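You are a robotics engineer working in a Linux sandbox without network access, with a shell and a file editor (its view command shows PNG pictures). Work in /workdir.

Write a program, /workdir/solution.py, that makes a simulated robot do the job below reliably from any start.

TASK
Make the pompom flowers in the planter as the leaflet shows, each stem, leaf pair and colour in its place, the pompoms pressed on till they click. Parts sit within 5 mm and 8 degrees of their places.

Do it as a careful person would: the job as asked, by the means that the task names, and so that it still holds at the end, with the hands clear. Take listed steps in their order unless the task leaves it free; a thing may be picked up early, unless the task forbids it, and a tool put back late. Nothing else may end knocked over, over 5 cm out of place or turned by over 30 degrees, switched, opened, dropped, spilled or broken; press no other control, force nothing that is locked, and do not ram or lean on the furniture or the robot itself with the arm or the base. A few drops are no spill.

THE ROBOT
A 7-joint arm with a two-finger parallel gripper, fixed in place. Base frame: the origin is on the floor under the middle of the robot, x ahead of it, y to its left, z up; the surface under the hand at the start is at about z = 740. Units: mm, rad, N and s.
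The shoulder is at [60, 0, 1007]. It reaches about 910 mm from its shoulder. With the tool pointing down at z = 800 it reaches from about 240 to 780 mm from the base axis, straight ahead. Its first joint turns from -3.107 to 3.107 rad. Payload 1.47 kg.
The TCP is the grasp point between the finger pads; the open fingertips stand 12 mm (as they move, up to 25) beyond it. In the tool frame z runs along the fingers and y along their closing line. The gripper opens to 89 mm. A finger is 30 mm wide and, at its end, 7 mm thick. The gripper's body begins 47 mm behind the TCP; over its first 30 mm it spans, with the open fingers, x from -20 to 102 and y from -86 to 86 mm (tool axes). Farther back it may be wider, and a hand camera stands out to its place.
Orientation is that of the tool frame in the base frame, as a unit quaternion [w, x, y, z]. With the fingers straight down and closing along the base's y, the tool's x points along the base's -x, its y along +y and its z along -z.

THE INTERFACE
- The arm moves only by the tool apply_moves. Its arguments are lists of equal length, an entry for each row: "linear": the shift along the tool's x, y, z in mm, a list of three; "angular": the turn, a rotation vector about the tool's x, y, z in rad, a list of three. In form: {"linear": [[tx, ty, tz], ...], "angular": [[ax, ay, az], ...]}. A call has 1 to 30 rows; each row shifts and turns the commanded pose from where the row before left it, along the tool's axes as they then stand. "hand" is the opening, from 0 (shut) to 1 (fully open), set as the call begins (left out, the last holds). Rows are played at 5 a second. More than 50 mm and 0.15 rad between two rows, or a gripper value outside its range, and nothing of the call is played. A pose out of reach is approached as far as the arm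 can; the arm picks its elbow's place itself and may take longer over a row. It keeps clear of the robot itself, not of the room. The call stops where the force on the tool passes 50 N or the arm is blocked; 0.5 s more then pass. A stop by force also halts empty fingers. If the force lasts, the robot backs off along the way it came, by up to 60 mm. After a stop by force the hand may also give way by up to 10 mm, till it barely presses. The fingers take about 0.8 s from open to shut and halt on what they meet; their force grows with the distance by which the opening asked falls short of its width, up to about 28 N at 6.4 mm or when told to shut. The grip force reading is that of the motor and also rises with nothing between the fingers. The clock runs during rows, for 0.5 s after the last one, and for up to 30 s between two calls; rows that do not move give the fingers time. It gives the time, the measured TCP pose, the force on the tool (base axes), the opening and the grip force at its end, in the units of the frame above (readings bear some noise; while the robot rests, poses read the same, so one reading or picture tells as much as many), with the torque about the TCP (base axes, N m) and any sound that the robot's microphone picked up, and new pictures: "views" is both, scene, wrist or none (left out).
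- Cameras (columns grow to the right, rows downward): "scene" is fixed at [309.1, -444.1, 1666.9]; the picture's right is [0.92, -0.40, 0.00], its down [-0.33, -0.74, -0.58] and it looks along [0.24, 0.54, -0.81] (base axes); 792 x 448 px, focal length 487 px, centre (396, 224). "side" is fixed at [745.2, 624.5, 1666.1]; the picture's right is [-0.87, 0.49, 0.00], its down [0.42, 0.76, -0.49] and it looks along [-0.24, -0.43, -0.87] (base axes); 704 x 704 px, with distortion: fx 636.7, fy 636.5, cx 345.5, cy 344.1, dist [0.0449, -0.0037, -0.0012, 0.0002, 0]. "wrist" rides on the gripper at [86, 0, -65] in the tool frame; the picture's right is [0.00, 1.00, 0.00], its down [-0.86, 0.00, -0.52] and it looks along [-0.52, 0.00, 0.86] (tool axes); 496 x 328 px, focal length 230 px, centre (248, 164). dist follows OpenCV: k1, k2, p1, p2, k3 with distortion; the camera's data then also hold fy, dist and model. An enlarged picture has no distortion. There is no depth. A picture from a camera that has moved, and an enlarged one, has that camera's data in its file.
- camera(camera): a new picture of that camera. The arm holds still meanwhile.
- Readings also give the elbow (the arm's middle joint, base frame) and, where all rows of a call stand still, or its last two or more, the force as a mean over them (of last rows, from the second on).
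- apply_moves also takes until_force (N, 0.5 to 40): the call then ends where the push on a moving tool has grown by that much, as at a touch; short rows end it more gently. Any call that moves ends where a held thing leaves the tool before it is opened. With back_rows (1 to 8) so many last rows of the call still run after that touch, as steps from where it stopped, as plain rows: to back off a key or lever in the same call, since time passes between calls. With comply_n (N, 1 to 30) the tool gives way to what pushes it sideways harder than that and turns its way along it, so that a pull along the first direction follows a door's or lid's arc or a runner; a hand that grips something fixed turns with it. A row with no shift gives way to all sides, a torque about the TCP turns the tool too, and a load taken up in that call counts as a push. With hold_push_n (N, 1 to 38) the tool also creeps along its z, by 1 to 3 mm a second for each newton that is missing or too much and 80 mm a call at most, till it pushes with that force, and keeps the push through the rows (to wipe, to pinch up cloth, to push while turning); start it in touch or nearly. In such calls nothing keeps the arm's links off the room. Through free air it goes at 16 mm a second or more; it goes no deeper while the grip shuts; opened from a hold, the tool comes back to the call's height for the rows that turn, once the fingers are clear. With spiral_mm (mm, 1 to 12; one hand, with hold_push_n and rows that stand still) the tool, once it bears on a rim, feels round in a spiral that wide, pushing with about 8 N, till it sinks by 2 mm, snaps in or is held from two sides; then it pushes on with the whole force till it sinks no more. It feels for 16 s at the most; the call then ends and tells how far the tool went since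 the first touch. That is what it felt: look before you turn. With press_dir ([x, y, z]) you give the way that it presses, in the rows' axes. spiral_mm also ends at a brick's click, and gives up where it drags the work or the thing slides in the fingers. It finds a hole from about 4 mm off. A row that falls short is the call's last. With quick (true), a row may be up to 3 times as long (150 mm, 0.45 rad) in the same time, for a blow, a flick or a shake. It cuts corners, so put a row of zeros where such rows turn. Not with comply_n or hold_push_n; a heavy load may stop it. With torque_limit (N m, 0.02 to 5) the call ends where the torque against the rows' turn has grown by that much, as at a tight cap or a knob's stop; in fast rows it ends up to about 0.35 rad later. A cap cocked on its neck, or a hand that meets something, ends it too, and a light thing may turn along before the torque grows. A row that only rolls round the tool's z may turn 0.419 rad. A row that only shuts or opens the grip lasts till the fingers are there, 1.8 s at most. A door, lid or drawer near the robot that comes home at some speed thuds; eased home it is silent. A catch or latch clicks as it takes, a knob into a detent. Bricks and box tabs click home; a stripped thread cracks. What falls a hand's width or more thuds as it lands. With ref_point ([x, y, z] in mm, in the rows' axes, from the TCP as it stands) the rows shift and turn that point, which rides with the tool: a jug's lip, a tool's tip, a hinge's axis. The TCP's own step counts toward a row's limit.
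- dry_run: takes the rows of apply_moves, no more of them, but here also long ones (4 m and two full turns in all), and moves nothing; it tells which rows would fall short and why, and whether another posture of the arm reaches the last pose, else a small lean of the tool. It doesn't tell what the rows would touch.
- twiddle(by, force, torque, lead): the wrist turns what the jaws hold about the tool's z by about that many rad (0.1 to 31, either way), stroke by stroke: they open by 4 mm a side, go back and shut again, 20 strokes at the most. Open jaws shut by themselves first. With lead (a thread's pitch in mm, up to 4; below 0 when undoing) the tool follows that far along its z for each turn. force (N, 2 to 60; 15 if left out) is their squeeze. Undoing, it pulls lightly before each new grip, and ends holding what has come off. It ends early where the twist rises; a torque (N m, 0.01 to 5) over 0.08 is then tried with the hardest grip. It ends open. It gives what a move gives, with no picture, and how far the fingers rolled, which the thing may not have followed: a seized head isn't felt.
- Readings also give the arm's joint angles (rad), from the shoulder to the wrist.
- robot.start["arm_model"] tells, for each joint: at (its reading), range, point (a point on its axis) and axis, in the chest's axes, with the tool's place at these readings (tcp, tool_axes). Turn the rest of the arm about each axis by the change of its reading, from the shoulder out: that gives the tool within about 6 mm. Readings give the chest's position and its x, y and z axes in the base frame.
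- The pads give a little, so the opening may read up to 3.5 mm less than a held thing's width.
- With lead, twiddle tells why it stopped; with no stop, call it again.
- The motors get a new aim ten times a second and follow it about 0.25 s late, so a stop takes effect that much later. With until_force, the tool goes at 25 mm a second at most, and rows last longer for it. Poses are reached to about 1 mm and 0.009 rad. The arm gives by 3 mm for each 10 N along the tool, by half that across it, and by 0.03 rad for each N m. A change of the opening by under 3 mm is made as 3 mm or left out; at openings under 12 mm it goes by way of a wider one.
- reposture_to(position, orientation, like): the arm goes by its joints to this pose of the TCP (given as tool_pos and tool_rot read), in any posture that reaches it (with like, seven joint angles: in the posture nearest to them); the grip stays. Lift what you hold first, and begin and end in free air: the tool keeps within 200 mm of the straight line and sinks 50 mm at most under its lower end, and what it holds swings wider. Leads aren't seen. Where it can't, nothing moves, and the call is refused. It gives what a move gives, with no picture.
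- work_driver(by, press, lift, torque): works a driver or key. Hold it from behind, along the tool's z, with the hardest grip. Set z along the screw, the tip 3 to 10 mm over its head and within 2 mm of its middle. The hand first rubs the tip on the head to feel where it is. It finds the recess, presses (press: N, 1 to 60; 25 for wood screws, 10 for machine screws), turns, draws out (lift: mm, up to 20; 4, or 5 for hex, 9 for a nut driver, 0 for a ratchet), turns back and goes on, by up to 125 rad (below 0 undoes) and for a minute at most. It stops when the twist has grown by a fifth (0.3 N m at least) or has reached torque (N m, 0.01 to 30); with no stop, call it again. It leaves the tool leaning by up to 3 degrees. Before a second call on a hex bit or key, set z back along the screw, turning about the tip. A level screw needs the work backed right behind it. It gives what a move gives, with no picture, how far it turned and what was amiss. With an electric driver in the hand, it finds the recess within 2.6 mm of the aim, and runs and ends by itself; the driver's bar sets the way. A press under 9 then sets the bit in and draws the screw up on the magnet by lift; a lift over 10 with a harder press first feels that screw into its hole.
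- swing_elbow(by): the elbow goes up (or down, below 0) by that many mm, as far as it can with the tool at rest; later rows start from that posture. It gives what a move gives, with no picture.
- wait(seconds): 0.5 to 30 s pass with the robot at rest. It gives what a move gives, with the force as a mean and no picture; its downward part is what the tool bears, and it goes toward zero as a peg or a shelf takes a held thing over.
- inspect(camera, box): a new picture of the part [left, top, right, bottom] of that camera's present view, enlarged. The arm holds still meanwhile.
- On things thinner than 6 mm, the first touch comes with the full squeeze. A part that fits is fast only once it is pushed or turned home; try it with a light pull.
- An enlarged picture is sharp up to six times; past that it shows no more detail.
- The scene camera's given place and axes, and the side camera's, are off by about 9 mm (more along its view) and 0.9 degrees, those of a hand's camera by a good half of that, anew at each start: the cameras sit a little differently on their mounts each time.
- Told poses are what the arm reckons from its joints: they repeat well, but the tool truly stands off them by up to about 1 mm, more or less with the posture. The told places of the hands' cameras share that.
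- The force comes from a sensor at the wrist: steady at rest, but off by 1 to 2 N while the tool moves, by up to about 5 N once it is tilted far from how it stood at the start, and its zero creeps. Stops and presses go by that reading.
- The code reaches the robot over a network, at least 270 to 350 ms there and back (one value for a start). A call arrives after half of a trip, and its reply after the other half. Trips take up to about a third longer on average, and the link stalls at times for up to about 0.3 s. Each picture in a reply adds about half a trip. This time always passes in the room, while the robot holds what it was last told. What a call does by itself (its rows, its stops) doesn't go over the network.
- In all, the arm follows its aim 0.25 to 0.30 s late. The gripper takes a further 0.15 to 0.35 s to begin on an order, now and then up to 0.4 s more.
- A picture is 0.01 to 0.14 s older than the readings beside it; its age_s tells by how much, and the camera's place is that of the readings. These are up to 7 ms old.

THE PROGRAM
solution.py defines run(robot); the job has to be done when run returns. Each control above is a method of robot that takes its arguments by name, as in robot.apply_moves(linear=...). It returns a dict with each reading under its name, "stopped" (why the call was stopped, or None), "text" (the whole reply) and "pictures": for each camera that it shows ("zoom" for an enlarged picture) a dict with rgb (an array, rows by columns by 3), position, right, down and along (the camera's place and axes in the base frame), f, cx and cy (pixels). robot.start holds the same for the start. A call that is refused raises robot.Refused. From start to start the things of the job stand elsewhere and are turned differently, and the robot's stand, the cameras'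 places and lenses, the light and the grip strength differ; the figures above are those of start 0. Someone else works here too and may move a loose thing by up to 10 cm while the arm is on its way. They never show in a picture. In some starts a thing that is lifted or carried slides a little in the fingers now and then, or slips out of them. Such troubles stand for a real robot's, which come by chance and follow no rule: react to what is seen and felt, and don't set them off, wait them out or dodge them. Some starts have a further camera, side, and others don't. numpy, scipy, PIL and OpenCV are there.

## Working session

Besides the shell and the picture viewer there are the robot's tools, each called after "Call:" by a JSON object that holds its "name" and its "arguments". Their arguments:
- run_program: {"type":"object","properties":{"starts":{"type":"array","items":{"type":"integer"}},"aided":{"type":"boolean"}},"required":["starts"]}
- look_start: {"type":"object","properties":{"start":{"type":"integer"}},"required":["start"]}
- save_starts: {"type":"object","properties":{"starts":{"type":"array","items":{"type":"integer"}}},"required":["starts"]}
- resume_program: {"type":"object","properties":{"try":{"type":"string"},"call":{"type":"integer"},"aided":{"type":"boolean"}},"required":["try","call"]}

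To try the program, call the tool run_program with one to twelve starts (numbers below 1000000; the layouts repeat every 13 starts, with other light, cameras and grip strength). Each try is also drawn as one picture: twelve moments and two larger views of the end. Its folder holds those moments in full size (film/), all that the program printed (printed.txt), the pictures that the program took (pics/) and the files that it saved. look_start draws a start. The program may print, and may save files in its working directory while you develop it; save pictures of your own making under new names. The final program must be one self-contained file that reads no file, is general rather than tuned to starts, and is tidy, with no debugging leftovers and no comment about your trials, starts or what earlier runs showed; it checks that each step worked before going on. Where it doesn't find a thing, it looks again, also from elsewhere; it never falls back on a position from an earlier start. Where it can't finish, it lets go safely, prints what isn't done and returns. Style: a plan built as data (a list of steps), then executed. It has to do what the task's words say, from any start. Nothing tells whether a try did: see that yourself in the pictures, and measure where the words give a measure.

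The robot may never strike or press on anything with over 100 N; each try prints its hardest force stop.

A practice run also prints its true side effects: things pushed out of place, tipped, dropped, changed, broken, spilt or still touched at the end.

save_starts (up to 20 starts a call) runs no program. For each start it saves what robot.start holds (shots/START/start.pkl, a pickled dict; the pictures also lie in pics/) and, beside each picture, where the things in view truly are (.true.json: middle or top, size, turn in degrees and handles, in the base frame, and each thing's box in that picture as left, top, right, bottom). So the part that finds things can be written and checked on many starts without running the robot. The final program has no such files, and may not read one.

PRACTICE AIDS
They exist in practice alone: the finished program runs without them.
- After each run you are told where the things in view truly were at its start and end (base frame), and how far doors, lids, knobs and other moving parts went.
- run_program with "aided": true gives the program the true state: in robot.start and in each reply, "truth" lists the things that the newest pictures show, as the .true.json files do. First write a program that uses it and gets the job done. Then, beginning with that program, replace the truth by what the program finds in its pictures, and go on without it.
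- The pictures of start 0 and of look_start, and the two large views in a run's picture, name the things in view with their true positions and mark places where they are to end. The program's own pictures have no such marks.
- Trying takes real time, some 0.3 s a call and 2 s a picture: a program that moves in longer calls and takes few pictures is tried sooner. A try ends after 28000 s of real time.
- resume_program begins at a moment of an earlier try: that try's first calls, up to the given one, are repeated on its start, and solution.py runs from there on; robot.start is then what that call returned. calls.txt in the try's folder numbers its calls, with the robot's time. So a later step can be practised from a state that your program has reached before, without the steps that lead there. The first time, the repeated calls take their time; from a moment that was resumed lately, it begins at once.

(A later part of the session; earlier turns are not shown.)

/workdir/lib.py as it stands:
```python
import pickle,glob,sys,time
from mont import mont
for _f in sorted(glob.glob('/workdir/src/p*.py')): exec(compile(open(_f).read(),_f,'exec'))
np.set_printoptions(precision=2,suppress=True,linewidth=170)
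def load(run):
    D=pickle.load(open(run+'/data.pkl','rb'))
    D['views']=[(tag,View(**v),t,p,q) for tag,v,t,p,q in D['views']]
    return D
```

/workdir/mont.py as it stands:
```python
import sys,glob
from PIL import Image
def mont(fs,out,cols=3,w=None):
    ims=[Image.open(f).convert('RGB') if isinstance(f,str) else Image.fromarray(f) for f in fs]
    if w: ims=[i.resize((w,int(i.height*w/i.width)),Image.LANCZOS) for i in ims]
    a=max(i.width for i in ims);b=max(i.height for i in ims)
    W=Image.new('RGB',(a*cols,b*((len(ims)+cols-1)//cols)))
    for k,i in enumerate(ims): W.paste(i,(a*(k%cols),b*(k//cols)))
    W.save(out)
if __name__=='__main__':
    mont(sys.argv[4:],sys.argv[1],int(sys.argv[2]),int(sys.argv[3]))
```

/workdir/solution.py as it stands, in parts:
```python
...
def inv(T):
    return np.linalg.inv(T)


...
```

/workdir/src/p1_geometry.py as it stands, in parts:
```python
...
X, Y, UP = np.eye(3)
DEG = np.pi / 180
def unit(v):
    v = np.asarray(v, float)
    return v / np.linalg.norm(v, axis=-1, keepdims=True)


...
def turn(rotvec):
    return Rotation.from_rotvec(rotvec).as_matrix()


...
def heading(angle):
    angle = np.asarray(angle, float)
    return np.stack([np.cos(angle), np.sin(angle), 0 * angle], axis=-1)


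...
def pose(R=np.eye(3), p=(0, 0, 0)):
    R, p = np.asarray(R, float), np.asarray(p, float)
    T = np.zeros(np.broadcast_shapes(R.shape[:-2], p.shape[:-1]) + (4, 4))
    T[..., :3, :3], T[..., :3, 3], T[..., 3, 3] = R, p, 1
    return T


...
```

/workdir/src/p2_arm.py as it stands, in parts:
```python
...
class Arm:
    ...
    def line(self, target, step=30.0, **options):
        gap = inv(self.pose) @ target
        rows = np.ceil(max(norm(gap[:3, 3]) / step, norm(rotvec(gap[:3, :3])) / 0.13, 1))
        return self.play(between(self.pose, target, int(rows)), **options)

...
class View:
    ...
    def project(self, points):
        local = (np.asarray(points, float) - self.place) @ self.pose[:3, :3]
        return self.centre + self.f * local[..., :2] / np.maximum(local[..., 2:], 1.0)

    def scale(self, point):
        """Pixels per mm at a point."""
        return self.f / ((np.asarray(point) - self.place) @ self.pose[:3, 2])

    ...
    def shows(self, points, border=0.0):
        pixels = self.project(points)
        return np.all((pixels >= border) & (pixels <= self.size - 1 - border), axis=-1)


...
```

Call:
{"name": "run_program", "arguments": {"starts": [0,1,2,4,6,8,11,18,20,29], "aided": true}}

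```text
start 0: the program ran to its end; ended at 146 s after 65 calls; force stops 0; side effects: none; picture: runs/009_start0/film.png
truly, at the start (base frame, mm): wooden planter middle [526.0, 86.0, 765.0], turned 122.0 degrees; medium stem middle [562.0, 318.0, 807.0], turned -94.0 degrees; leaf pair middle [743.0, 449.0, 756.0], turned 7.0 degrees; long stem middle [729.0, 307.0, 823.0], turned -94.0 degrees; leaf pair middle [692.0, 344.0, 756.0], turned -2.0 degrees; short stem middle [674.0, 310.0, 790.0], turned -94.0 degrees; long stem middle [506.0, 322.0, 823.0], turned -94.0 degrees; leaf pair middle [665.0, 450.0, 756.0], turned -125.0 degrees; medium stem middle [618.0, 314.0, 807.0], turned -94.0 degrees; leaf pair middle [532.0, 475.0, 756.0], turned 65.0 degrees; pompom head middle [628.0, -302.0, 766.0], turned -179.0 degrees; pompom head middle [493.0, -206.0, 766.0], turned -6.0 degrees; pompom head middle [570.0, -257.0, 766.0], turned 18.0 degrees; pompom head middle [663.0, -205.0, 766.0], turned 95.0 degrees; pompom head middle [707.0, -302.0, 766.0], turned -151.0 degrees; stem board middle [622.0, 374.0, 754.0], turned -94.0 degrees
truly, at the end (base frame, mm): wooden planter middle [526.0, 86.0, 765.0], turned 122.0 degrees; medium stem middle [562.0, 318.0, 807.0], turned -94.0 degrees; leaf pair middle [743.0, 449.0, 756.0], turned 7.0 degrees; long stem middle [729.0, 307.0, 823.0], turned -94.0 degrees; leaf pair middle [692.0, 344.0, 756.0], turned -2.0 degrees; short stem middle [674.0, 310.0, 790.0], turned -94.0 degrees; long stem middle [506.0, 322.0, 823.0], turned -94.0 degrees; leaf pair middle [665.0, 450.0, 756.0], turned -125.0 degrees; medium stem middle [618.0, 314.0, 807.0], turned -94.0 degrees; leaf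 pair middle [532.0, 475.0, 756.0], turned 65.0 degrees; pompom head middle [628.0, -302.0, 766.0], turned -179.0 degrees; pompom head middle [493.0, -206.0, 766.0], turned -6.0 degrees; pompom head middle [570.0, -257.0, 766.0], turned 18.0 degrees; pompom head middle [663.0, -205.0, 766.0], turned 95.0 degrees; pompom head middle [707.0, -302.0, 766.0], turned -151.0 degrees; stem board middle [622.0, 374.0, 754.0], turned -94.0 degrees
no view leaf {'name': 'leaf pair', 'centre': [692.0, 344.0, 756.0], 'size': [68.0, 17.0, 21.0], 'yaw': -2.0, 'tilt': 0, 'foot_top_z': [746.0, 767.0]}
no view leaf {'name': 'leaf pair', 'centre': [692.0, 344.0, 756.0], 'size': [68.0, 17.0, 21.0], 'yaw': -2.0, 'tilt': 0, 'foot_top_z': [746.0, 767.0]}
no view leaf {'name': 'leaf pair', 'centre': [743.0, 449.0, 756.0], 'size': [68.0, 17.0, 21.0], 'yaw': 7.0, 'tilt': 0, 'foot_top_z': [746.0, 767.0]}

start 1: the program ran to its end; ended at 128 s after 63 calls; force stops 0; side effects: none; picture: runs/009_start1/film.png
truly, at the start (base frame, mm): wooden planter middle [573.0, -73.0, 765.0], turned 21.0 degrees; medium stem middle [566.0, 232.0, 807.0], turned -90.0 degrees; leaf pair middle [649.0, 302.0, 755.0], turned 166.0 degrees; long stem middle [734.0, 231.0, 823.0], turned -90.0 degrees; leaf pair middle [648.0, 160.0, 749.0], turned -176.0 degrees; short stem middle [678.0, 231.0, 790.0], turned -90.0 degrees; long stem middle [510.0, 232.0, 823.0], turned -90.0 degrees; leaf pair middle [584.0, 379.0, 756.0], turned 94.0 degrees; medium stem middle [622.0, 231.0, 807.0], turned -90.0 degrees; leaf pair middle [506.0, 300.0, 756.0], turned 28.0 degrees; pompom head middle [571.0, -395.0, 766.0], turned -156.0 degrees; pompom head middle [706.0, -429.0, 766.0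], turned 89.0 degrees; pompom head middle [673.0, -248.0, 766.0], turned -77.0 degrees; pompom head middle [615.0, -305.0, 766.0], turned -39.0 degrees; pompom head middle [467.0, -421.0, 766.0], turned -141.0 degrees; stem board middle [623.0, 291.0, 754.0], turned -90.0 degrees
truly, at the end (base frame, mm): wooden planter middle [573.0, -73.0, 765.0], turned 21.0 degrees; medium stem middle [566.0, 232.0, 807.0], turned -90.0 degrees; leaf pair middle [649.0, 302.0, 755.0], turned 166.0 degrees; long stem middle [734.0, 231.0, 823.0], turned -90.0 degrees; leaf pair middle [648.0, 160.0, 749.0], turned -176.0 degrees; short stem middle [678.0, 231.0, 790.0], turned -90.0 degrees; long stem middle [510.0, 232.0, 823.0], turned -90.0 degrees; leaf pair middle [584.0, 379.0, 756.0], turned 94.0 degrees; medium stem middle [622.0, 231.0, 807.0], turned -90.0 degrees; leaf pair middle [506.0, 300.0, 756.0], turned 28.0 degrees; pompom head middle [571.0, -395.0, 766.0], turned -156.0 degrees; pompom head middle [706.0, -429.0, 766.0], turned 89.0 degrees; pompom head middle [673.0, -248.0, 766.0], turned -77.0 degrees; pompom head middle [615.0, -305.0, 766.0], turned -39.0 degrees; pompom head middle [467.0, -421.0, 766.0], turned -141.0 degrees; stem board middle [623.0, 291.0, 754.0], turned -90.0 degrees
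no view leaf {'name': 'leaf pair', 'centre': [648.0, 160.0, 749.0], 'size': [68.0, 17.0, 21.0], 'yaw': -176.0, 'tilt': 89, 'foot_top_z': [740.0, 757.0]}
no view leaf {'name': 'leaf pair', 'centre': [506.0, 300.0, 756.0], 'size': [68.0, 17.0, 21.0], 'yaw': 28.0, 'tilt': 0, 'foot_top_z': [746.0, 767.0]}
no view leaf {'name': 'leaf pair', 'centre': [649.0, 302.0, 755.0], 'size': [68.0, 17.0, 21.0], 'yaw': 166.0, 'tilt': 89, 'foot_top_z': [746.0, 763.0]}

start 2: the program ran to its end; ended at 168 s after 74 calls; force stops 0; side effects: none; picture: runs/009_start2/film.png
truly, at the start (base frame, mm): wooden planter middle [511.0, 6.0, 765.0], turned 128.0 degrees; medium stem middle [567.0, 252.0, 807.0], turned -90.0 degrees; leaf pair middle [555.0, 385.0, 756.0], turned -142.0 degrees; long stem middle [735.0, 252.0, 823.0], turned -90.0 degrees; leaf pair middle [739.0, 413.0, 756.0], turned 168.0 degrees; short stem middle [679.0, 252.0, 790.0], turned -90.0 degrees; long stem middle [511.0, 252.0, 823.0], turned -90.0 degrees; leaf pair middle [636.0, 351.0, 756.0], turned -126.0 degrees; medium stem middle [623.0, 252.0, 807.0], turned -90.0 degrees; leaf pair middle [466.0, 425.0, 750.0], turned 146.0 degrees; pompom head middle [623.0, -245.0, 766.0], turned 110.0 degrees; pompom head middle [657.0, -350.0, 767.0], turned 68.0 degrees; pompom head middle [723.0, -207.0, 766.0], turned 170.0 degrees; pompom head middle [531.0, -198.0, 766.0], turned -178.0 degrees; pompom head middle [521.0, -294.0, 766.0], turned -112.0 degrees; pompom board middle [623.0, -277.0, 750.0], turned -89.0 degrees
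truly, at the end (base frame, mm): wooden planter middle [511.0, 6.0, 765.0], turned 128.0 degrees; medium stem middle [567.0, 252.0, 807.0], turned -90.0 degrees; leaf pair middle [555.0, 385.0, 756.0], turned -142.0 degrees; long stem middle [735.0, 252.0, 823.0], turned -90.0 degrees; leaf pair middle [739.0, 413.0, 756.0], turned 168.0 degrees; short stem middle [679.0, 252.0, 790.0], turned -90.0 degrees; long stem middle [511.0, 252.0, 823.0], turned -90.0 degrees; leaf pair middle [636.0, 351.0, 756.0], turned -126.0 degrees; medium stem middle [623.0, 252.0, 807.0], turned -90.0 degrees; leaf pair middle [466.0, 425.0, 750.0], turned 146.0 degrees; pompom head middle [623.0, -245.0, 766.0], turned 110.0 degrees; pompom head middle [657.0, -350.0, 767.0], turned 68.0 degrees; pompom head middle [723.0, -207.0, 766.0], turned 170.0 degrees; pompom head middle [531.0, -198.0, 766.0], turned -178.0 degrees; pompom head middle [521.0, -294.0, 766.0], turned -112.0 degrees; stem board middle [623.0, 312.0, 754.0], turned -90.0 degrees

start 4: the program ran to its end; ended at 153 s after 70 calls; force stops 0; side effects: none; picture: runs/009_start4/film.png
truly, at the start (base frame, mm): wooden planter middle [493.0, -163.0, 765.0], turned -176.0 degrees; medium stem middle [570.0, 104.0, 807.0], turned -70.0 degrees; leaf pair middle [469.0, 264.0, 749.0], turned 26.0 degrees; long stem middle [728.0, 160.0, 823.0], turned -70.0 degrees; leaf pair middle [716.0, 263.0, 756.0], turned -84.0 degrees; short stem middle [675.0, 142.0, 790.0], turned -70.0 degrees; long stem middle [517.0, 86.0, 823.0], turned -70.0 degrees; leaf pair middle [572.0, 38.0, 749.0], turned -163.0 degrees; medium stem middle [623.0, 123.0, 807.0], turned -70.0 degrees; leaf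 pair middle [633.0, 269.0, 756.0], turned 121.0 degrees; pompom head middle [611.0, -338.0, 766.0], turned -163.0 degrees; pompom head middle [502.0, -388.0, 766.0], turned -166.0 degrees; pompom head middle [604.0, -413.0, 766.0], turned 174.0 degrees; pompom head middle [491.0, -631.0, 761.0], turned 175.0 degrees; pompom head middle [692.0, -417.0, 766.0], turned 133.0 degrees; pompom board middle [613.0, -421.0, 750.0], turned -93.0 degrees
truly, at the end (base frame, mm): wooden planter middle [493.0, -163.0, 765.0], turned -176.0 degrees; medium stem middle [570.0, 104.0, 807.0], turned -70.0 degrees; leaf pair middle [469.0, 264.0, 749.0], turned 26.0 degrees; long stem middle [728.0, 160.0, 823.0], turned -70.0 degrees; leaf pair middle [716.0, 263.0, 756.0], turned -84.0 degrees; short stem middle [675.0, 142.0, 790.0], turned -70.0 degrees; long stem middle [517.0, 86.0, 823.0], turned -70.0 degrees; leaf pair middle [572.0, 38.0, 749.0], turned -163.0 degrees; medium stem middle [623.0, 123.0, 807.0], turned -70.0 degrees; leaf pair middle [633.0, 269.0, 756.0], turned 121.0 degrees; pompom head middle [611.0, -338.0, 766.0], turned -163.0 degrees; pompom head middle [502.0, -388.0, 766.0], turned -166.0 degrees; pompom head middle [604.0, -413.0, 766.0], turned 174.0 degrees; pompom head middle [491.0, -631.0, 761.0], turned 175.0 degrees; pompom head middle [692.0, -417.0, 766.0], turned 133.0 degrees; stem board middle [602.0, 179.0, 754.0], turned -70.0 degrees
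no view leaf {'name': 'leaf pair', 'centre': [572.0, 38.0, 749.0], 'size': [68.0, 17.0, 21.0], 'yaw': -163.0, 'tilt': 89, 'foot_top_z': [740.0, 757.0]}

start 6: the program ran to its end; ended at 160 s after 69 calls; force stops 0; side effects: none; picture: runs/009_start6/film.png
truly, at the start (base frame, mm): wooden planter middle [531.0, 50.0, 765.0], turned 54.0 degrees; medium stem middle [565.0, 291.0, 807.0], turned -86.0 degrees; leaf pair middle [580.0, 439.0, 756.0], turned 134.0 degrees; long stem middle [733.0, 304.0, 823.0], turned -86.0 degrees; leaf pair middle [492.0, 407.0, 756.0], turned 73.0 degrees; short stem middle [677.0, 299.0, 790.0], turned -86.0 degrees; long stem middle [509.0, 287.0, 823.0], turned -86.0 degrees; leaf pair middle [520.0, 322.0, 756.0], turned 7.0 degrees; medium stem middle [621.0, 295.0, 807.0], turned -86.0 degrees; leaf pair middle [735.0, 376.0, 756.0], turned 176.0 degrees; pompom head middle [592.0, -224.0, 766.0], turned -16.0 degrees; pompom head middle [708.0, -94.0, 761.0], turned 177.0 degrees; pompom head middle [656.0, -292.0, 766.0], turned -169.0 degrees; pompom head middle [731.0, -218.0, 766.0], turned -21.0 degrees; pompom head middle [513.0, -390.0, 761.0], turned 172.0 degrees; stem board middle [617.0, 355.0, 754.0], turned -86.0 degrees
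truly, at the end (base frame, mm): wooden planter middle [531.0, 50.0, 765.0], turned 54.0 degrees; medium stem middle [565.0, 291.0, 807.0], turned -86.0 degrees; leaf pair middle [580.0, 439.0, 756.0], turned 134.0 degrees; long stem middle [733.0, 304.0, 823.0], turned -86.0 degrees; leaf pair middle [492.0, 407.0, 756.0], turned 73.0 degrees; short stem middle [677.0, 299.0, 790.0], turned -86.0 degrees; long stem middle [509.0, 287.0, 823.0], turned -86.0 degrees; leaf pair middle [520.0, 322.0, 756.0], turned 7.0 degrees; medium stem middle [621.0, 295.0, 807.0], turned -86.0 degrees; leaf pair middle [735.0, 376.0, 756.0], turned 176.0 degrees; pompom head middle [592.0, -224.0, 766.0], turned -16.0 degrees; pompom head middle [708.0, -94.0, 761.0], turned 177.0 degrees; pompom head middle [656.0, -292.0, 766.0], turned -169.0 degrees; pompom head middle [731.0, -218.0, 766.0], turned -21.0 degrees; pompom head middle [513.0, -390.0, 761.0], turned 172.0 degrees; stem board middle [617.0, 355.0, 754.0], turned -86.0 degrees
no view leaf {'name': 'leaf pair', 'centre': [520.0, 322.0, 756.0], 'size': [68.0, 17.0, 21.0], 'yaw': 7.0, 'tilt': 0, 'foot_top_z': [746.0, 767.0]}
no view leaf {'name': 'leaf pair', 'centre': [520.0, 322.0, 756.0], 'size': [68.0, 17.0, 21.0], 'yaw': 7.0, 'tilt': 0, 'foot_top_z': [746.0, 767.0]}
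no view leaf {'name': 'leaf pair', 'centre': [735.0, 376.0, 756.0], 'size': [68.0, 17.0, 21.0], 'yaw': 176.0, 'tilt': 0, 'foot_top_z': [746.0, 767.0]}

start 8: the program ran to its end; ended at 179 s after 76 calls; force stops 0; side effects: none; picture: runs/009_start8/film.png
truly, at the start (base frame, mm): wooden planter middle [552.0, 69.0, 765.0], turned -56.0 degrees; medium stem middle [549.0, 301.0, 807.0], turned -87.0 degrees; leaf pair middle [703.0, 463.0, 756.0], turned -123.0 degrees; long stem middle [716.0, 308.0, 823.0], turned -87.0 degrees; leaf pair middle [624.0, 435.0, 756.0], turned 15.0 degrees; short stem middle [660.0, 306.0, 790.0], turned -87.0 degrees; long stem middle [493.0, 298.0, 823.0], turned -87.0 degrees; leaf pair middle [582.0, 370.0, 756.0], turned 121.0 degrees; medium stem middle [605.0, 303.0, 807.0], turned -87.0 degrees; leaf pair middle [517.0, 433.0, 756.0], turned 94.0 degrees; pompom head middle [730.0, -73.0, 761.0], turned -166.0 degrees; pompom head middle [603.0, -271.0, 766.0], turned 142.0 degrees; pompom head middle [542.0, -107.0, 761.0], turned -135.0 degrees; pompom head middle [374.0, -349.0, 761.0], turned 157.0 degrees; pompom head middle [555.0, -463.0, 761.0], turned 112.0 degrees; stem board middle [602.0, 363.0, 754.0], turned -87.0 degrees
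truly, at the end (base frame, mm): wooden planter middle [552.0, 69.0, 765.0], turned -56.0 degrees; medium stem middle [549.0, 301.0, 807.0], turned -87.0 degrees; leaf pair middle [703.0, 463.0, 756.0], turned -123.0 degrees; long stem middle [716.0, 308.0, 823.0], turned -87.0 degrees; leaf pair middle [624.0, 435.0, 756.0], turned 15.0 degrees; short stem middle [660.0, 306.0, 790.0], turned -87.0 degrees; long stem middle [493.0, 298.0, 823.0], turned -87.0 degrees; leaf pair middle [582.0, 370.0, 756.0], turned 121.0 degrees; medium stem middle [605.0, 303.0, 807.0], turned -87.0 degrees; leaf pair middle [517.0, 433.0, 756.0], turned 94.0 degrees; pompom head middle [730.0, -73.0, 761.0], turned -166.0 degrees; pompom head middle [603.0, -271.0, 766.0], turned 142.0 degrees; pompom head middle [542.0, -107.0, 761.0], turned -135.0 degrees; pompom head middle [374.0, -349.0, 761.0], turned 157.0 degrees; pompom head middle [555.0, -463.0, 761.0], turned 112.0 degrees; stem board middle [602.0, 363.0, 754.0], turned -87.0 degrees
no view leaf {'name': 'leaf pair', 'centre': [582.0, 370.0, 756.0], 'size': [68.0, 17.0, 21.0], 'yaw': 121.0, 'tilt': 0, 'foot_top_z': [746.0, 767.0]}

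start 11: the program ran to its end; ended at 180 s after 75 calls; force stops 0; side effects: none; picture: runs/009_start11/film.png
truly, at the start (base frame, mm): wooden planter middle [564.0, 19.0, 765.0], turned -174.0 degrees; medium stem middle [550.0, 307.0, 807.0], turned -90.0 degrees; leaf pair middle [563.0, 237.0, 749.0], turned -178.0 degrees; long stem middle [718.0, 307.0, 823.0], turned -90.0 degrees; leaf pair middle [764.0, 402.0, 750.0], turned 71.0 degrees; short stem middle [662.0, 307.0, 790.0], turned -90.0 degrees; long stem middle [494.0, 306.0, 823.0], turned -90.0 degrees; leaf pair middle [565.0, 492.0, 749.0], turned -154.0 degrees; medium stem middle [606.0, 307.0, 807.0], turned -90.0 degrees; leaf pair middle [474.0, 422.0, 756.0], turned 101.0 degrees; pompom head middle [405.0, -368.0, 760.0], turned -157.0 degrees; pompom head middle [694.0, -214.0, 766.0], turned -94.0 degrees; pompom head middle [518.0, -144.0, 766.0], turned 170.0 degrees; pompom head middle [619.0, -226.0, 766.0], turned 27.0 degrees; pompom head middle [699.0, -132.0, 766.0], turned 175.0 degrees
truly, at the end (base frame, mm): wooden planter middle [564.0, 19.0, 765.0], turned -174.0 degrees; medium stem middle [550.0, 307.0, 807.0], turned -90.0 degrees; leaf pair middle [563.0, 237.0, 749.0], turned -178.0 degrees; long stem middle [718.0, 307.0, 823.0], turned -90.0 degrees; leaf pair middle [764.0, 402.0, 750.0], turned 71.0 degrees; short stem middle [662.0, 307.0, 790.0], turned -90.0 degrees; long stem middle [494.0, 306.0, 823.0], turned -90.0 degrees; leaf pair middle [565.0, 492.0, 749.0], turned -154.0 degrees; medium stem middle [606.0, 307.0, 807.0], turned -90.0 degrees; leaf pair middle [474.0, 422.0, 756.0], turned 101.0 degrees; pompom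 head middle [405.0, -368.0, 760.0], turned -157.0 degrees; pompom head middle [694.0, -214.0, 766.0], turned -94.0 degrees; pompom head middle [518.0, -144.0, 766.0], turned 170.0 degrees; pompom head middle [619.0, -226.0, 766.0], turned 27.0 degrees; pompom head middle [699.0, -132.0, 766.0], turned 175.0 degrees; stem board middle [606.0, 367.0, 754.0], turned -90.0 degrees

start 18: the program ran to its end; ended at 171 s after 71 calls; force stops 0; side effects: none; picture: runs/009_start18/film.png
truly, at the start (base frame, mm): wooden planter middle [538.0, -8.0, 765.0], turned -167.0 degrees; medium stem middle [572.0, 314.0, 807.0], turned -89.0 degrees; leaf pair middle [621.0, 489.0, 751.0], turned 105.0 degrees; long stem middle [740.0, 317.0, 823.0], turned -89.0 degrees; leaf pair middle [610.0, 401.0, 756.0], turned 45.0 degrees; short stem middle [684.0, 316.0, 790.0], turned -89.0 degrees; long stem middle [516.0, 312.0, 823.0], turned -89.0 degrees; leaf pair middle [589.0, 240.0, 749.0], turned 18.0 degrees; medium stem middle [628.0, 315.0, 807.0], turned -89.0 degrees; leaf pair middle [523.0, 453.0, 756.0], turned -92.0 degrees; pompom head middle [618.0, -307.0, 766.0], turned -147.0 degrees; pompom head middle [543.0, -194.0, 766.0], turned 8.0 degrees; pompom head middle [749.0, -167.0, 766.0], turned -95.0 degrees; pompom head middle [626.0, -205.0, 766.0], turned -127.0 degrees; pompom head middle [734.0, -268.0, 766.0], turned 37.0 degrees; stem board middle [627.0, 375.0, 754.0], turned -89.0 degrees
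truly, at the end (base frame, mm): wooden planter middle [538.0, -8.0, 765.0], turned -167.0 degrees; medium stem middle [572.0, 314.0, 807.0], turned -89.0 degrees; leaf pair middle [621.0, 489.0, 751.0], turned 105.0 degrees; long stem middle [740.0, 317.0, 823.0], turned -89.0 degrees; leaf pair middle [610.0, 401.0, 756.0], turned 45.0 degrees; short stem middle [684.0, 316.0, 790.0], turned -89.0 degrees; long stem middle [516.0, 312.0, 823.0], turned -89.0 degrees; leaf pair middle [589.0, 240.0, 749.0], turned 18.0 degrees; medium stem middle [628.0, 315.0, 807.0], turned -89.0 degrees; leaf pair middle [523.0, 453.0, 756.0], turned -92.0 degrees; pompom head middle [618.0, -307.0, 766.0], turned -147.0 degrees; pompom head middle [543.0, -194.0, 766.0], turned 8.0 degrees; pompom head middle [749.0, -167.0, 766.0], turned -95.0 degrees; pompom head middle [626.0, -205.0, 766.0], turned -127.0 degrees; pompom head middle [734.0, -268.0, 766.0], turned 37.0 degrees; stem board middle [627.0, 375.0, 754.0], turned -89.0 degrees
no view leaf {'name': 'leaf pair', 'centre': [610.0, 401.0, 756.0], 'size': [68.0, 17.0, 21.0], 'yaw': 45.0, 'tilt': 0, 'foot_top_z': [746.0, 767.0]}

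start 20: the program ran to its end; ended at 151 s after 69 calls; force stops 0; side effects: none; picture: runs/009_start20/film.png
truly, at the start (base frame, mm): wooden planter middle [497.0, 33.0, 765.0], turned 173.0 degrees; medium stem middle [556.0, 306.0, 807.0], turned -80.0 degrees; leaf pair middle [543.0, 359.0, 756.0], turned -10.0 degrees; long stem middle [721.0, 337.0, 823.0], turned -80.0 degrees; leaf pair middle [612.0, 442.0, 756.0], turned -126.0 degrees; short stem middle [666.0, 327.0, 790.0], turned -80.0 degrees; long stem middle [501.0, 296.0, 823.0], turned -80.0 degrees; leaf pair middle [499.0, 451.0, 756.0], turned -89.0 degrees; medium stem middle [611.0, 317.0, 807.0], turned -80.0 degrees; leaf pair middle [673.0, 271.0, 750.0], turned 35.0 degrees; pompom head middle [749.0, -201.0, 766.0], turned 98.0 degrees; pompom head middle [488.0, -299.0, 766.0], turned 143.0 degrees; pompom head middle [778.0, -55.0, 761.0], turned 108.0 degrees; pompom head middle [609.0, -246.0, 766.0], turned 148.0 degrees; pompom head middle [627.0, -449.0, 761.0], turned 145.0 degrees
truly, at the end (base frame, mm): wooden planter middle [497.0, 33.0, 765.0], turned 173.0 degrees; medium stem middle [556.0, 306.0, 807.0], turned -80.0 degrees; leaf pair middle [543.0, 359.0, 756.0], turned -10.0 degrees; long stem middle [721.0, 337.0, 823.0], turned -80.0 degrees; leaf pair middle [612.0, 442.0, 756.0], turned -126.0 degrees; short stem middle [666.0, 327.0, 790.0], turned -80.0 degrees; long stem middle [501.0, 296.0, 823.0], turned -80.0 degrees; leaf pair middle [499.0, 451.0, 756.0], turned -89.0 degrees; medium stem middle [611.0, 317.0, 807.0], turned -80.0 degrees; leaf pair middle [673.0, 271.0, 750.0], turned 35.0 degrees; pompom head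 middle [749.0, -201.0, 766.0], turned 98.0 degrees; pompom head middle [488.0, -299.0, 766.0], turned 143.0 degrees; pompom head middle [778.0, -55.0, 761.0], turned 108.0 degrees; pompom head middle [609.0, -246.0, 766.0], turned 148.0 degrees; pompom head middle [627.0, -449.0, 761.0], turned 145.0 degrees; stem board middle [600.0, 376.0, 754.0], turned -80.0 degrees
no view leaf {'name': 'leaf pair', 'centre': [673.0, 271.0, 750.0], 'size': [68.0, 17.0, 21.0], 'yaw': 35.0, 'tilt': 0, 'foot_top_z': [740.0, 761.0]}
no view leaf {'name': 'leaf pair', 'centre': [543.0, 359.0, 756.0], 'size': [68.0, 17.0, 21.0], 'yaw': -10.0, 'tilt': 0, 'foot_top_z': [746.0, 767.0]}

start 29: the program ran to its end; ended at 150 s after 69 calls; force stops 0; side effects: none; picture: runs/009_start29/film.png
truly, at the start (base frame, mm): wooden planter middle [568.0, 73.0, 765.0], turned -12.0 degrees; medium stem middle [550.0, 351.0, 807.0], turned -90.0 degrees; leaf pair middle [738.0, 425.0, 756.0], turned -155.0 degrees; long stem middle [718.0, 352.0, 823.0], turned -90.0 degrees; leaf pair middle [574.0, 509.0, 756.0], turned -101.0 degrees; short stem middle [662.0, 352.0, 790.0], turned -90.0 degrees; long stem middle [494.0, 351.0, 823.0], turned -90.0 degrees; leaf pair middle [601.0, 425.0, 756.0], turned 86.0 degrees; medium stem middle [606.0, 351.0, 807.0], turned -90.0 degrees; leaf pair middle [506.0, 496.0, 756.0], turned 91.0 degrees; pompom head middle [604.0, -79.0, 766.0], turned -136.0 degrees; pompom head middle [495.0, -158.0, 766.0], turned 93.0 degrees; pompom head middle [590.0, -208.0, 766.0], turned 106.0 degrees; pompom head middle [693.0, -106.0, 766.0], turned 180.0 degrees; pompom head middle [728.0, -229.0, 766.0], turned -101.0 degrees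; stem board middle [605.0, 411.0, 754.0], turned -90.0 degrees
truly, at the end (base frame, mm): wooden planter middle [568.0, 73.0, 765.0], turned -12.0 degrees; medium stem middle [550.0, 351.0, 807.0], turned -90.0 degrees; leaf pair middle [738.0, 425.0, 756.0], turned -155.0 degrees; long stem middle [718.0, 352.0, 823.0], turned -90.0 degrees; leaf pair middle [574.0, 509.0, 756.0], turned -101.0 degrees; short stem middle [662.0, 352.0, 790.0], turned -90.0 degrees; long stem middle [494.0, 351.0, 823.0], turned -90.0 degrees; leaf pair middle [601.0, 425.0, 756.0], turned 86.0 degrees; medium stem middle [606.0, 351.0, 807.0], turned -90.0 degrees; leaf pair middle [506.0, 496.0, 756.0], turned 91.0 degrees; pompom head middle [604.0, -79.0, 766.0], turned -136.0 degrees; pompom head middle [495.0, -158.0, 766.0], turned 93.0 degrees; pompom head middle [590.0, -208.0, 766.0], turned 106.0 degrees; pompom head middle [693.0, -106.0, 766.0], turned 180.0 degrees; pompom head middle [728.0, -229.0, 766.0], turned -101.0 degrees; stem board middle [605.0, 411.0, 754.0], turned -90.0 degrees
no view leaf {'name': 'leaf pair', 'centre': [738.0, 425.0, 756.0], 'size': [68.0, 17.0, 21.0], 'yaw': -155.0, 'tilt': 0, 'foot_top_z': [746.0, 767.0]}
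```

```bash
cd /workdir
python3 - <<'EOF'
exec(open('lib.py').read())
ims=[]
for r in sorted(glob.glob('runs/009_start*')):
    D=load(r)
    V=lambda t:[v[1].rgb for v in D['views'] if v[0]==t]
    ims+=[V('survey')[0],V('survey')[2]]
    e=np.array([np.r_[(inv(p)@v.told)[:3,3],1000*(inv(p)@v.told)[:3,2]] for tag,v,t,p,q in D['views']])
    print(r,e.mean(0),e.std(0))
mont(ims,'v/a.png',4,400)
EOF
```

```text
runs/009_start0 [  86.24   -0.07  -64.43 -517.04   -0.31  855.96] [0.61 0.45 0.25 0.78 1.17 0.47]
runs/009_start1 [  86.23    0.04  -64.55 -517.06   -0.15  855.95] [0.51 0.67 0.25 0.59 0.88 0.36]
runs/009_start11 [  86.43    0.11  -64.58 -517.13    0.46  855.9 ] [0.52 0.61 0.21 0.92 0.97 0.56]
runs/009_start18 [  84.16   -0.08  -60.77 -517.01    0.05  855.98] [0.42 0.3  0.2  0.8  0.96 0.48]
runs/009_start2 [  86.25    0.12  -64.64 -516.88    0.52  856.06] [0.47 0.43 0.24 1.04 0.95 0.63]
runs/009_start20 [  86.17    0.06  -64.65 -517.04    0.14  855.96] [0.4  0.45 0.31 1.08 1.34 0.65]
runs/009_start29 [  86.3     0.08  -64.46 -517.06    0.03  855.95] [0.34 0.54 0.21 0.98 1.41 0.59]
runs/009_start4 [  86.34    0.07  -64.36 -517.01    0.18  855.97] [0.49 0.58 0.22 0.98 1.2  0.59]
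runs/009_start6 [  86.1    -0.05  -64.26 -517.13    0.38  855.9 ] [0.39 0.57 0.31 0.92 1.41 0.56]
runs/009_start8 [  86.35   -0.11  -64.47 -517.08    0.67  855.93] [0.6  0.53 0.34 1.06 0.81 0.64]
```

View /workdir/v/a.png

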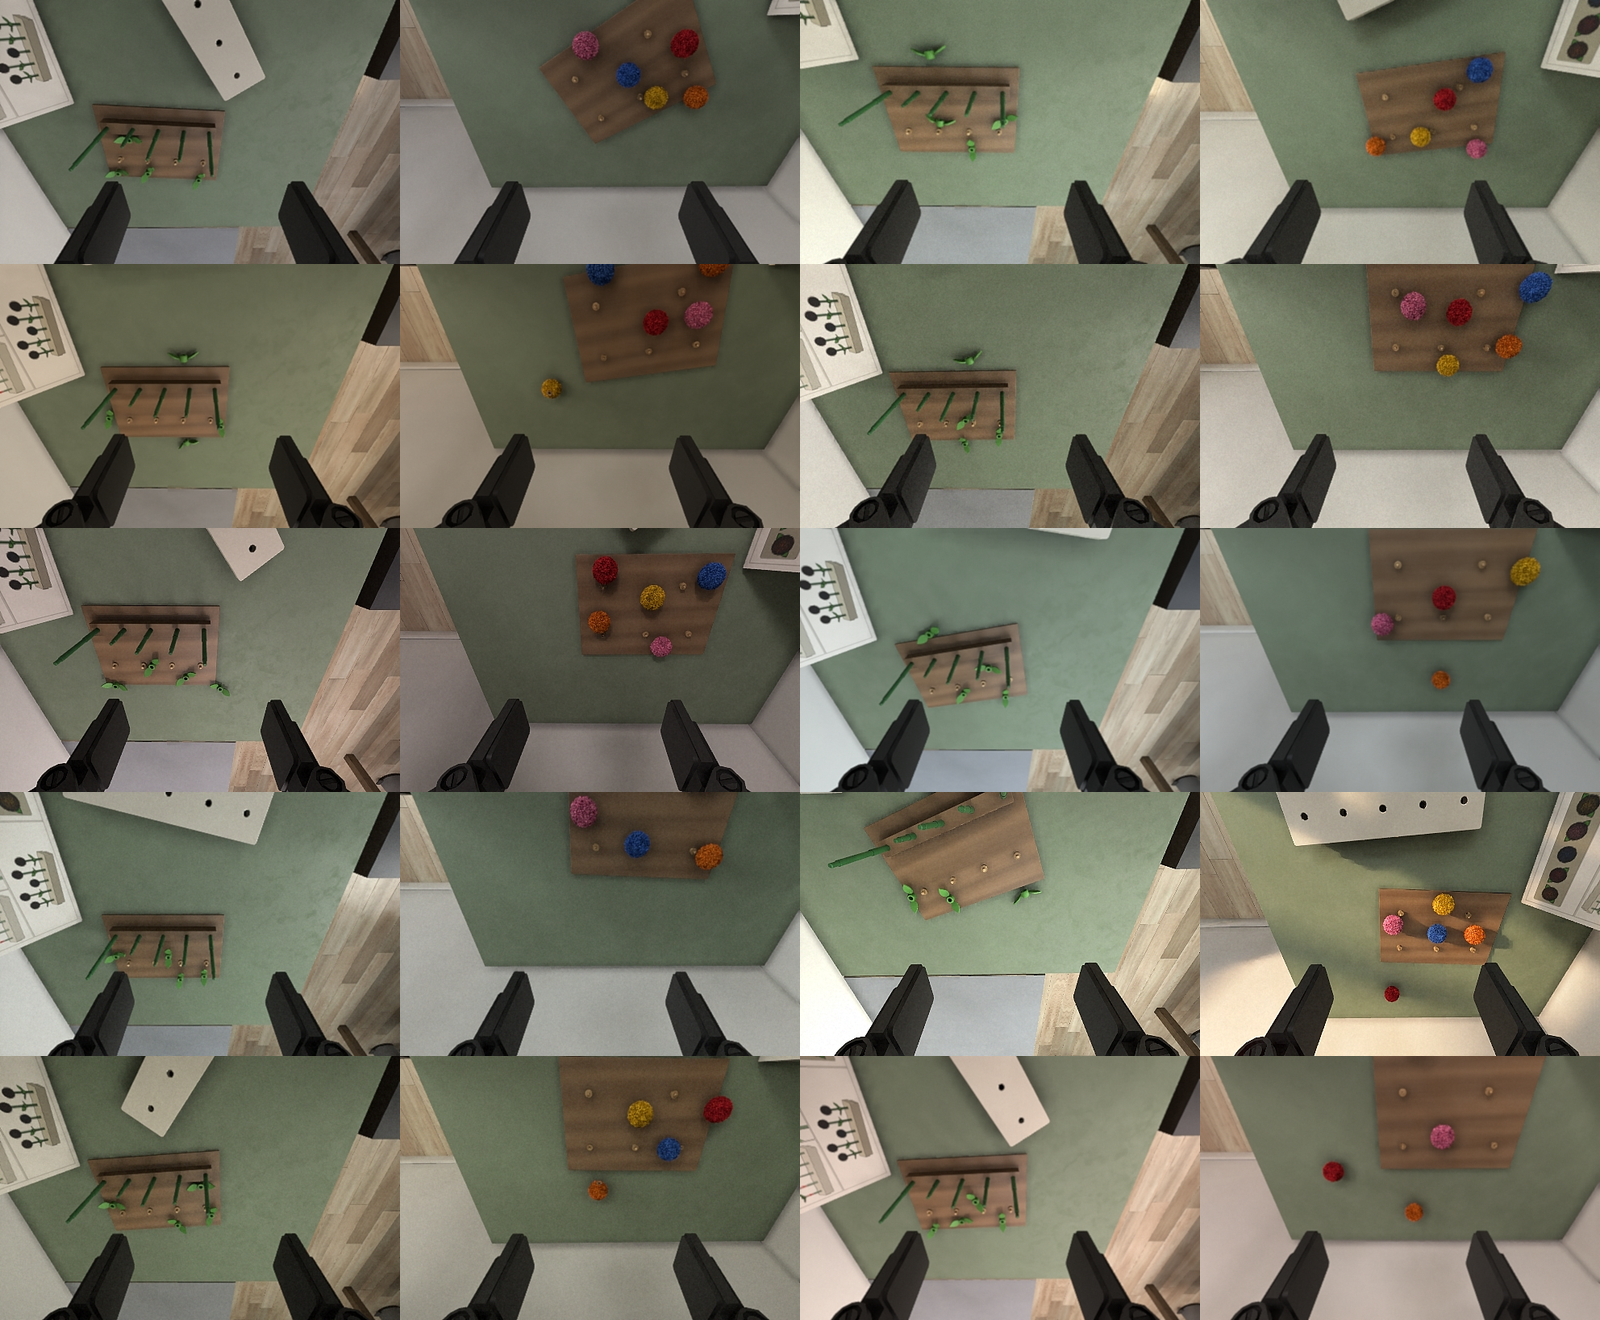

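```bash
cd /workdir; cat > t4.py <<'EOF'
exec(open('lib.py').read())
def holes_in(v,P):
    g=v.rgb.astype(np.float32).mean(2)
    out=[]
    for k in range(5):
        p=np.array(P['centre'])+[0,0,25]+heading(P['yaw']*DEG)*56*(k-2)
        if not v.shows(p,12): continue
        u=v.project(p);r=int(22*v.scale(p))
        x0,y0=max(0,int(u[0])-r),max(0,int(u[1])-r)
        c=g[y0:int(u[1])+r,x0:int(u[0])+r]
        c4=cv2.resize(c,None,fx=4,fy=4,interpolation=cv2.INTER_CUBIC)
        w=np.median(c)
        lab,n=ndimage.label(c4<0.75*w)
        best=None
        for i,s in enumerate(ndimage.find_objects(lab)):
            if s[0].start==0 or s[1].start==0 or s[0].stop==c4.shape[0] or s[1].stop==c4.shape[1]: continue
            m=lab==i+1
            if best is None or m.sum()>best.sum(): best=m
        if best is None or best.sum()<200: continue
        cn=cv2.findContours(best.astype(np.uint8),0,1)[0][0]
        (a,b),ax,_=cv2.fitEllipse(cn)
        out.append((k,np.array([(a+.5)/4-.5+x0,(b+.5)/4-.5+y0]),max(ax)/4/v.scale(p)))
    return out
crops=[]
for r in sorted(glob.glob('runs/009_start*')):
    D=load(r)
    M0=np.mean([(inv(p)@v.told) for tag,v,t,p,q in D['views']],0);M0=pose(Rotation.from_matrix(M0[:3,:3]).as_matrix(),M0[:3,3])
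    obs=[(v,p,holes_in(v,t)) for tag,v,t,p,q in D['views'] if tag=='planter'];P=[t for t in D['truth'] if 'planter' in t['name']][0]
    for mode in ('cam','tool'):
        def res(x):
            C=pose(turn(x[3:6]),x[:3]);e=[]
            for v,p,hs in obs:
                v.pose=(v.told if mode=='cam' else p@M0)@C
                for k,u,d in hs:
                    w=x[6:9]+heading(x[9])*x[10]*(k-2);e+=list((v.project(w)-u)/v.scale(w))
            return np.array(e)
        s=least_squares(res,np.r_[np.zeros(6),np.array(P['centre'])+[0,0,25],P['yaw']*DEG,56],x_scale=np.r_[1,1,1,.005,.005,.005,1,1,1,.01,.3])
        print(r[-7:],mode,len(s.fun)//2,'rms %.2f'%np.sqrt(np.mean(s.fun**2)),s.x[:3],s.x[3:6]/DEG,s.x[6:9]-P['centre']-[0,0,25],'%.2f %.2f'%(s.x[9]/DEG-P['yaw'],s.x[10]),'d %.1f'%np.median([d for v,p,hs in obs for k,u,d in hs]))
    for v,p,hs in obs[1:5]:
        u=hs[0][1].astype(int);c=v.rgb[max(0,u[1]-16):u[1]+16,max(0,u[0]-16):u[0]+16];crops.append(cv2.resize(c,(128,128),interpolation=cv2.INTER_CUBIC))
mont(crops,'v/a.png',8)
EOF
python3 t4.py
```

```text
_start0 cam 26 rms 0.08 [-1.27 -3.59  3.49] [ 0.26 -0.52  0.26] [-0.75  1.37 -1.2 ] 0.25 62.09 d 10.9
_start0 tool 26 rms 0.13 [-1.07 -2.65  1.91] [ 0.28 -0.5   0.21] [-0.23  0.17  0.27] 0.31 62.22 d 10.9
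_start1 cam 29 rms 0.18 [ 5.08 -5.04  0.21] [-0.26 -0.22 -0.43] [-0.25  0.26 -1.21] 0.67 62.08 d 10.8
_start1 tool 29 rms 0.20 [ 4.54 -4.87  0.93] [-0.25 -0.11 -0.59] [ 0.42 -0.09 -0.72] 0.87 61.80 d 10.8
start11 cam 28 rms 0.13 [-0.28 -0.66 -8.86] [ 0.16 -0.69 -0.46] [-0.33 -0.44 -0.66] 0.52 62.17 d 10.6
start11 tool 28 rms 0.10 [ 0.03 -0.27 -8.16] [ 0.31 -0.78 -0.38] [ 0.27 -0.18 -0.94] 0.43 62.07 d 10.6
start18 cam 28 rms 0.18 [ -0.1   -0.84 -16.65] [ 0.43 -0.27 -0.03] [ 0.49  0.15 -1.39] 0.21 62.20 d 10.0
start18 tool 28 rms 0.28 [  0.13  -0.11 -17.5 ] [ 0.52 -0.32  0.05] [ 0.22 -0.37 -1.14] 0.13 62.30 d 10.0
_start2 cam 27 rms 0.10 [  4.07  -1.7  -10.31] [-0.18 -0.44 -0.3 ] [-0.37  0.18 -0.72] -0.45 61.92 d 10.8
_start2 tool 27 rms 0.15 [ 3.82 -2.3  -9.59] [-0.27 -0.4  -0.18] [ 0.18  0.29 -0.97] -0.51 61.85 d 10.8
start20 cam 28 rms 0.11 [  4.41  -2.59 -11.59] [-0.31 -0.33  0.11] [-0.04 -1.   -0.81] -0.28 62.07 d 10.4
start20 tool 28 rms 0.12 [  4.18  -3.04 -11.01] [-0.37 -0.32  0.06] [ 0.08 -0.59 -0.7 ] -0.25 61.96 d 10.4
start29 cam 29 rms 0.13 [ -0.    -6.9  -10.76] [0.   0.06 0.02] [ 0.43  0.6  -1.4 ] -0.54 62.00 d 10.4
start29 tool 29 rms 0.15 [ -0.75  -6.16 -11.  ] [ 0.08  0.21 -0.16] [-0.51  0.3  -0.69] -0.33 61.93 d 10.4
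_start4 cam 28 rms 2.03 [ 5.81  3.5  -4.45] [ 0.39 -1.75 -0.31] [1.01 0.13 2.01] 0.38 60.96 d 11.3
_start4 tool 28 rms 2.04 [ 5.68  4.13 -5.42] [ 0.44 -1.74 -0.27] [ 0.37 -0.41  2.73] 0.34 61.07 d 11.3
_start6 cam 28 rms 0.12 [-2.3  -4.03 -4.  ] [ 0.08 -0.09  0.04] [-0.01  0.92 -1.44] -0.12 62.20 d 10.6
_start6 tool 28 rms 0.12 [-2.03 -3.75 -4.13] [ 0.16 -0.17  0.06] [-0.3   0.73 -1.43] -0.18 62.15 d 10.6
_start8 cam 29 rms 0.12 [ 2.27 -2.45 -4.55] [-0.03 -0.33  0.1 ] [-1.76  1.41 -1.4 ] 0.02 61.88 d 10.6
_start8 tool 29 rms 0.15 [ 3.23 -1.99 -5.4 ] [ 0.02 -0.53  0.23] [-0.86  0.99 -0.67] -0.18 61.94 d 10.6
```

View /workdir/v/a.png

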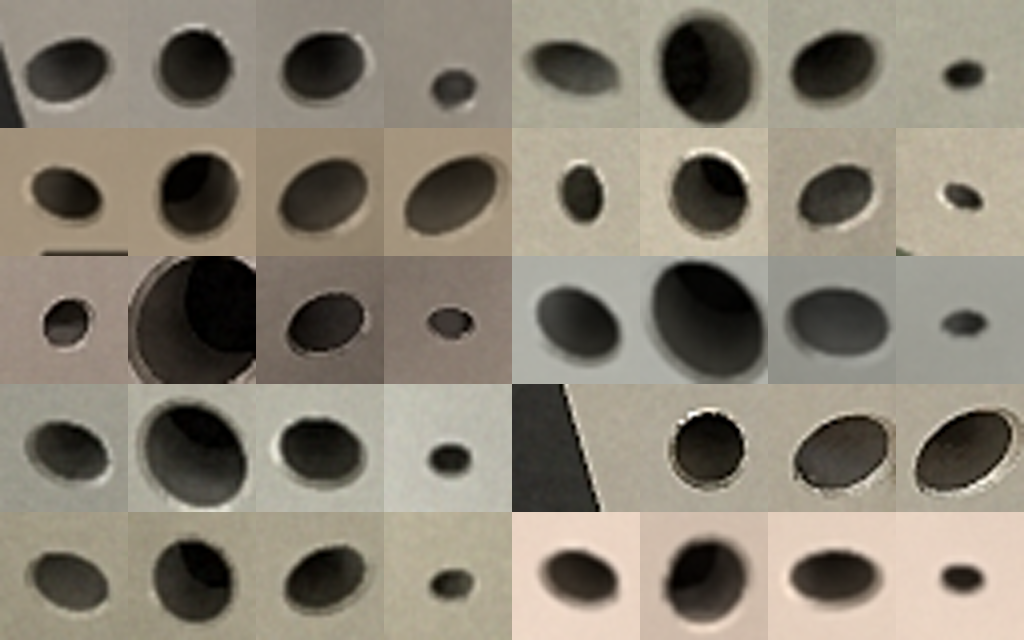

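```bash
cd /workdir; cat > t5.py <<'EOF'
exec(open('t4.py').read().split('crops=[]')[0])
def calib(D):
    obs=[(v,p,holes_in(v,t)) for tag,v,t,p,q in D['views'] if tag=='planter'];P=[t for t in D['truth'] if 'planter' in t['name']][0]
    def res(x):
        C=pose(turn(x[3:6]),x[:3]);e=[]
        for v,p,hs in obs:
            v.pose=v.told@C
            for k,u,d in hs:
                w=x[6:9]+heading(x[9])*62*(k-2);e+=list((v.project(w)-u)/v.scale(w))
        return np.array(e)
    s=least_squares(res,np.r_[np.zeros(6),np.array(P['centre'])+[0,0,25],P['yaw']*DEG],x_scale=np.r_[1,1,1,.005,.005,.005,1,1,1,.01],loss='soft_l1',f_scale=0.2)
    C=pose(turn(s.x[3:6]),s.x[:3])
    for tag,v,t,p,q in D['views']: v.pose=v.told@C
    return C
def chroma(rgb):
    c=np.log(rgb.astype(np.float32)+4);return np.stack([c[...,0]-c[...,1],c[...,2]-c[...,1]],-1)
if __name__=='__main__':
  img=np.full((900,1100,3),255,np.uint8)
  def plot(ch,col):
    for u,v in ch.reshape(-1,2):
        cv2.circle(img,(int(450+u*250),int(350-v*180)),1,col,-1)
  rng=np.random.default_rng(0)
  for r in sorted(glob.glob('runs/009_start*'))+['runs/008_start9']:
    D=load(r);C=calib(D);pickle.dump(C,open(r+'/C.pkl','wb'))
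    sv=[v for tag,v,*_ in D['views'] if tag=='survey']
    tab=np.median(np.concatenate([chroma(v.rgb[:200,100:400]).reshape(-1,2) for v in sv]),0)
    print(r,tab)
    for tag,v,t,p,q in D['views']:
        ch=chroma(cv2.GaussianBlur(v.rgb,(0,0),1.0))-tab
        def samp(P,col):
            P=P[v.shows(P,1)];u=v.project(P).round().astype(int);plot(ch[u[:,1],u[:,0]],col)
        if tag=='pompom':
            c=np.array(t['centre']);u=v.project(c).astype(int);col=np.median(v.rgb[u[1]-20:u[1]+20,u[0]-20:u[0]+20].reshape(-1,3),0);col=tuple(int(x) for x in col*200/col.max())
            samp(c+unit(rng.normal(size=(60,3)))*18,col)
            samp(c+heading(rng.uniform(0,7,40))*45-[0,0,18],(90,90,90))
        if tag=='leaf' and t['tilt']==0:
            c=np.array(t['centre']);s=rng.uniform(12,28,60)*rng.choice([-1,1],60)
            samp(c+np.outer(s,heading(t['yaw']*DEG))+np.outer(np.abs(s)*0.5-7,UP)+rng.normal(size=(60,3))*0.7,(0,220,0))
        if tag=='stem':
            c=np.array(t['centre']);samp(c+np.outer(rng.uniform(-15,35,60),UP)+rng.normal(size=(60,3))*1,(0,90,90))
        if tag=='planter':
            c=np.array(t['centre'])+[0,0,25];samp(c+np.outer(rng.uniform(-140,140,30),heading(t['yaw']*DEG))+np.outer(rng.choice([-20,20],30),heading(t['yaw']*DEG+np.pi/2)),(0,180,255))
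  for k in np.arange(-2,3,.5):
    cv2.line(img,(int(450+k*250),0),(int(450+k*250),900),(200,200,200) if k else (0,0,0));cv2.line(img,(0,int(350-k*180)),(1100,int(350-k*180)),(200,200,200) if k else (0,0,0))
  mont([img],'v/a.png',1)
EOF
python3 t5.py
```

```text
runs/009_start0 [-0.07 -0.17]
runs/009_start1 [-0.09 -0.22]
runs/009_start11 [-0.01 -0.27]
runs/009_start18 [-0.06 -0.22]
runs/009_start2 [-0.02 -0.18]
runs/009_start20 [-0.12 -0.14]
runs/009_start29 [-0.1  -0.19]
runs/009_start4 [-0.01 -0.23]
runs/009_start6 [-0.07 -0.24]
runs/009_start8 [-0.01 -0.19]
runs/008_start9 [-0.06 -0.2 ]
```

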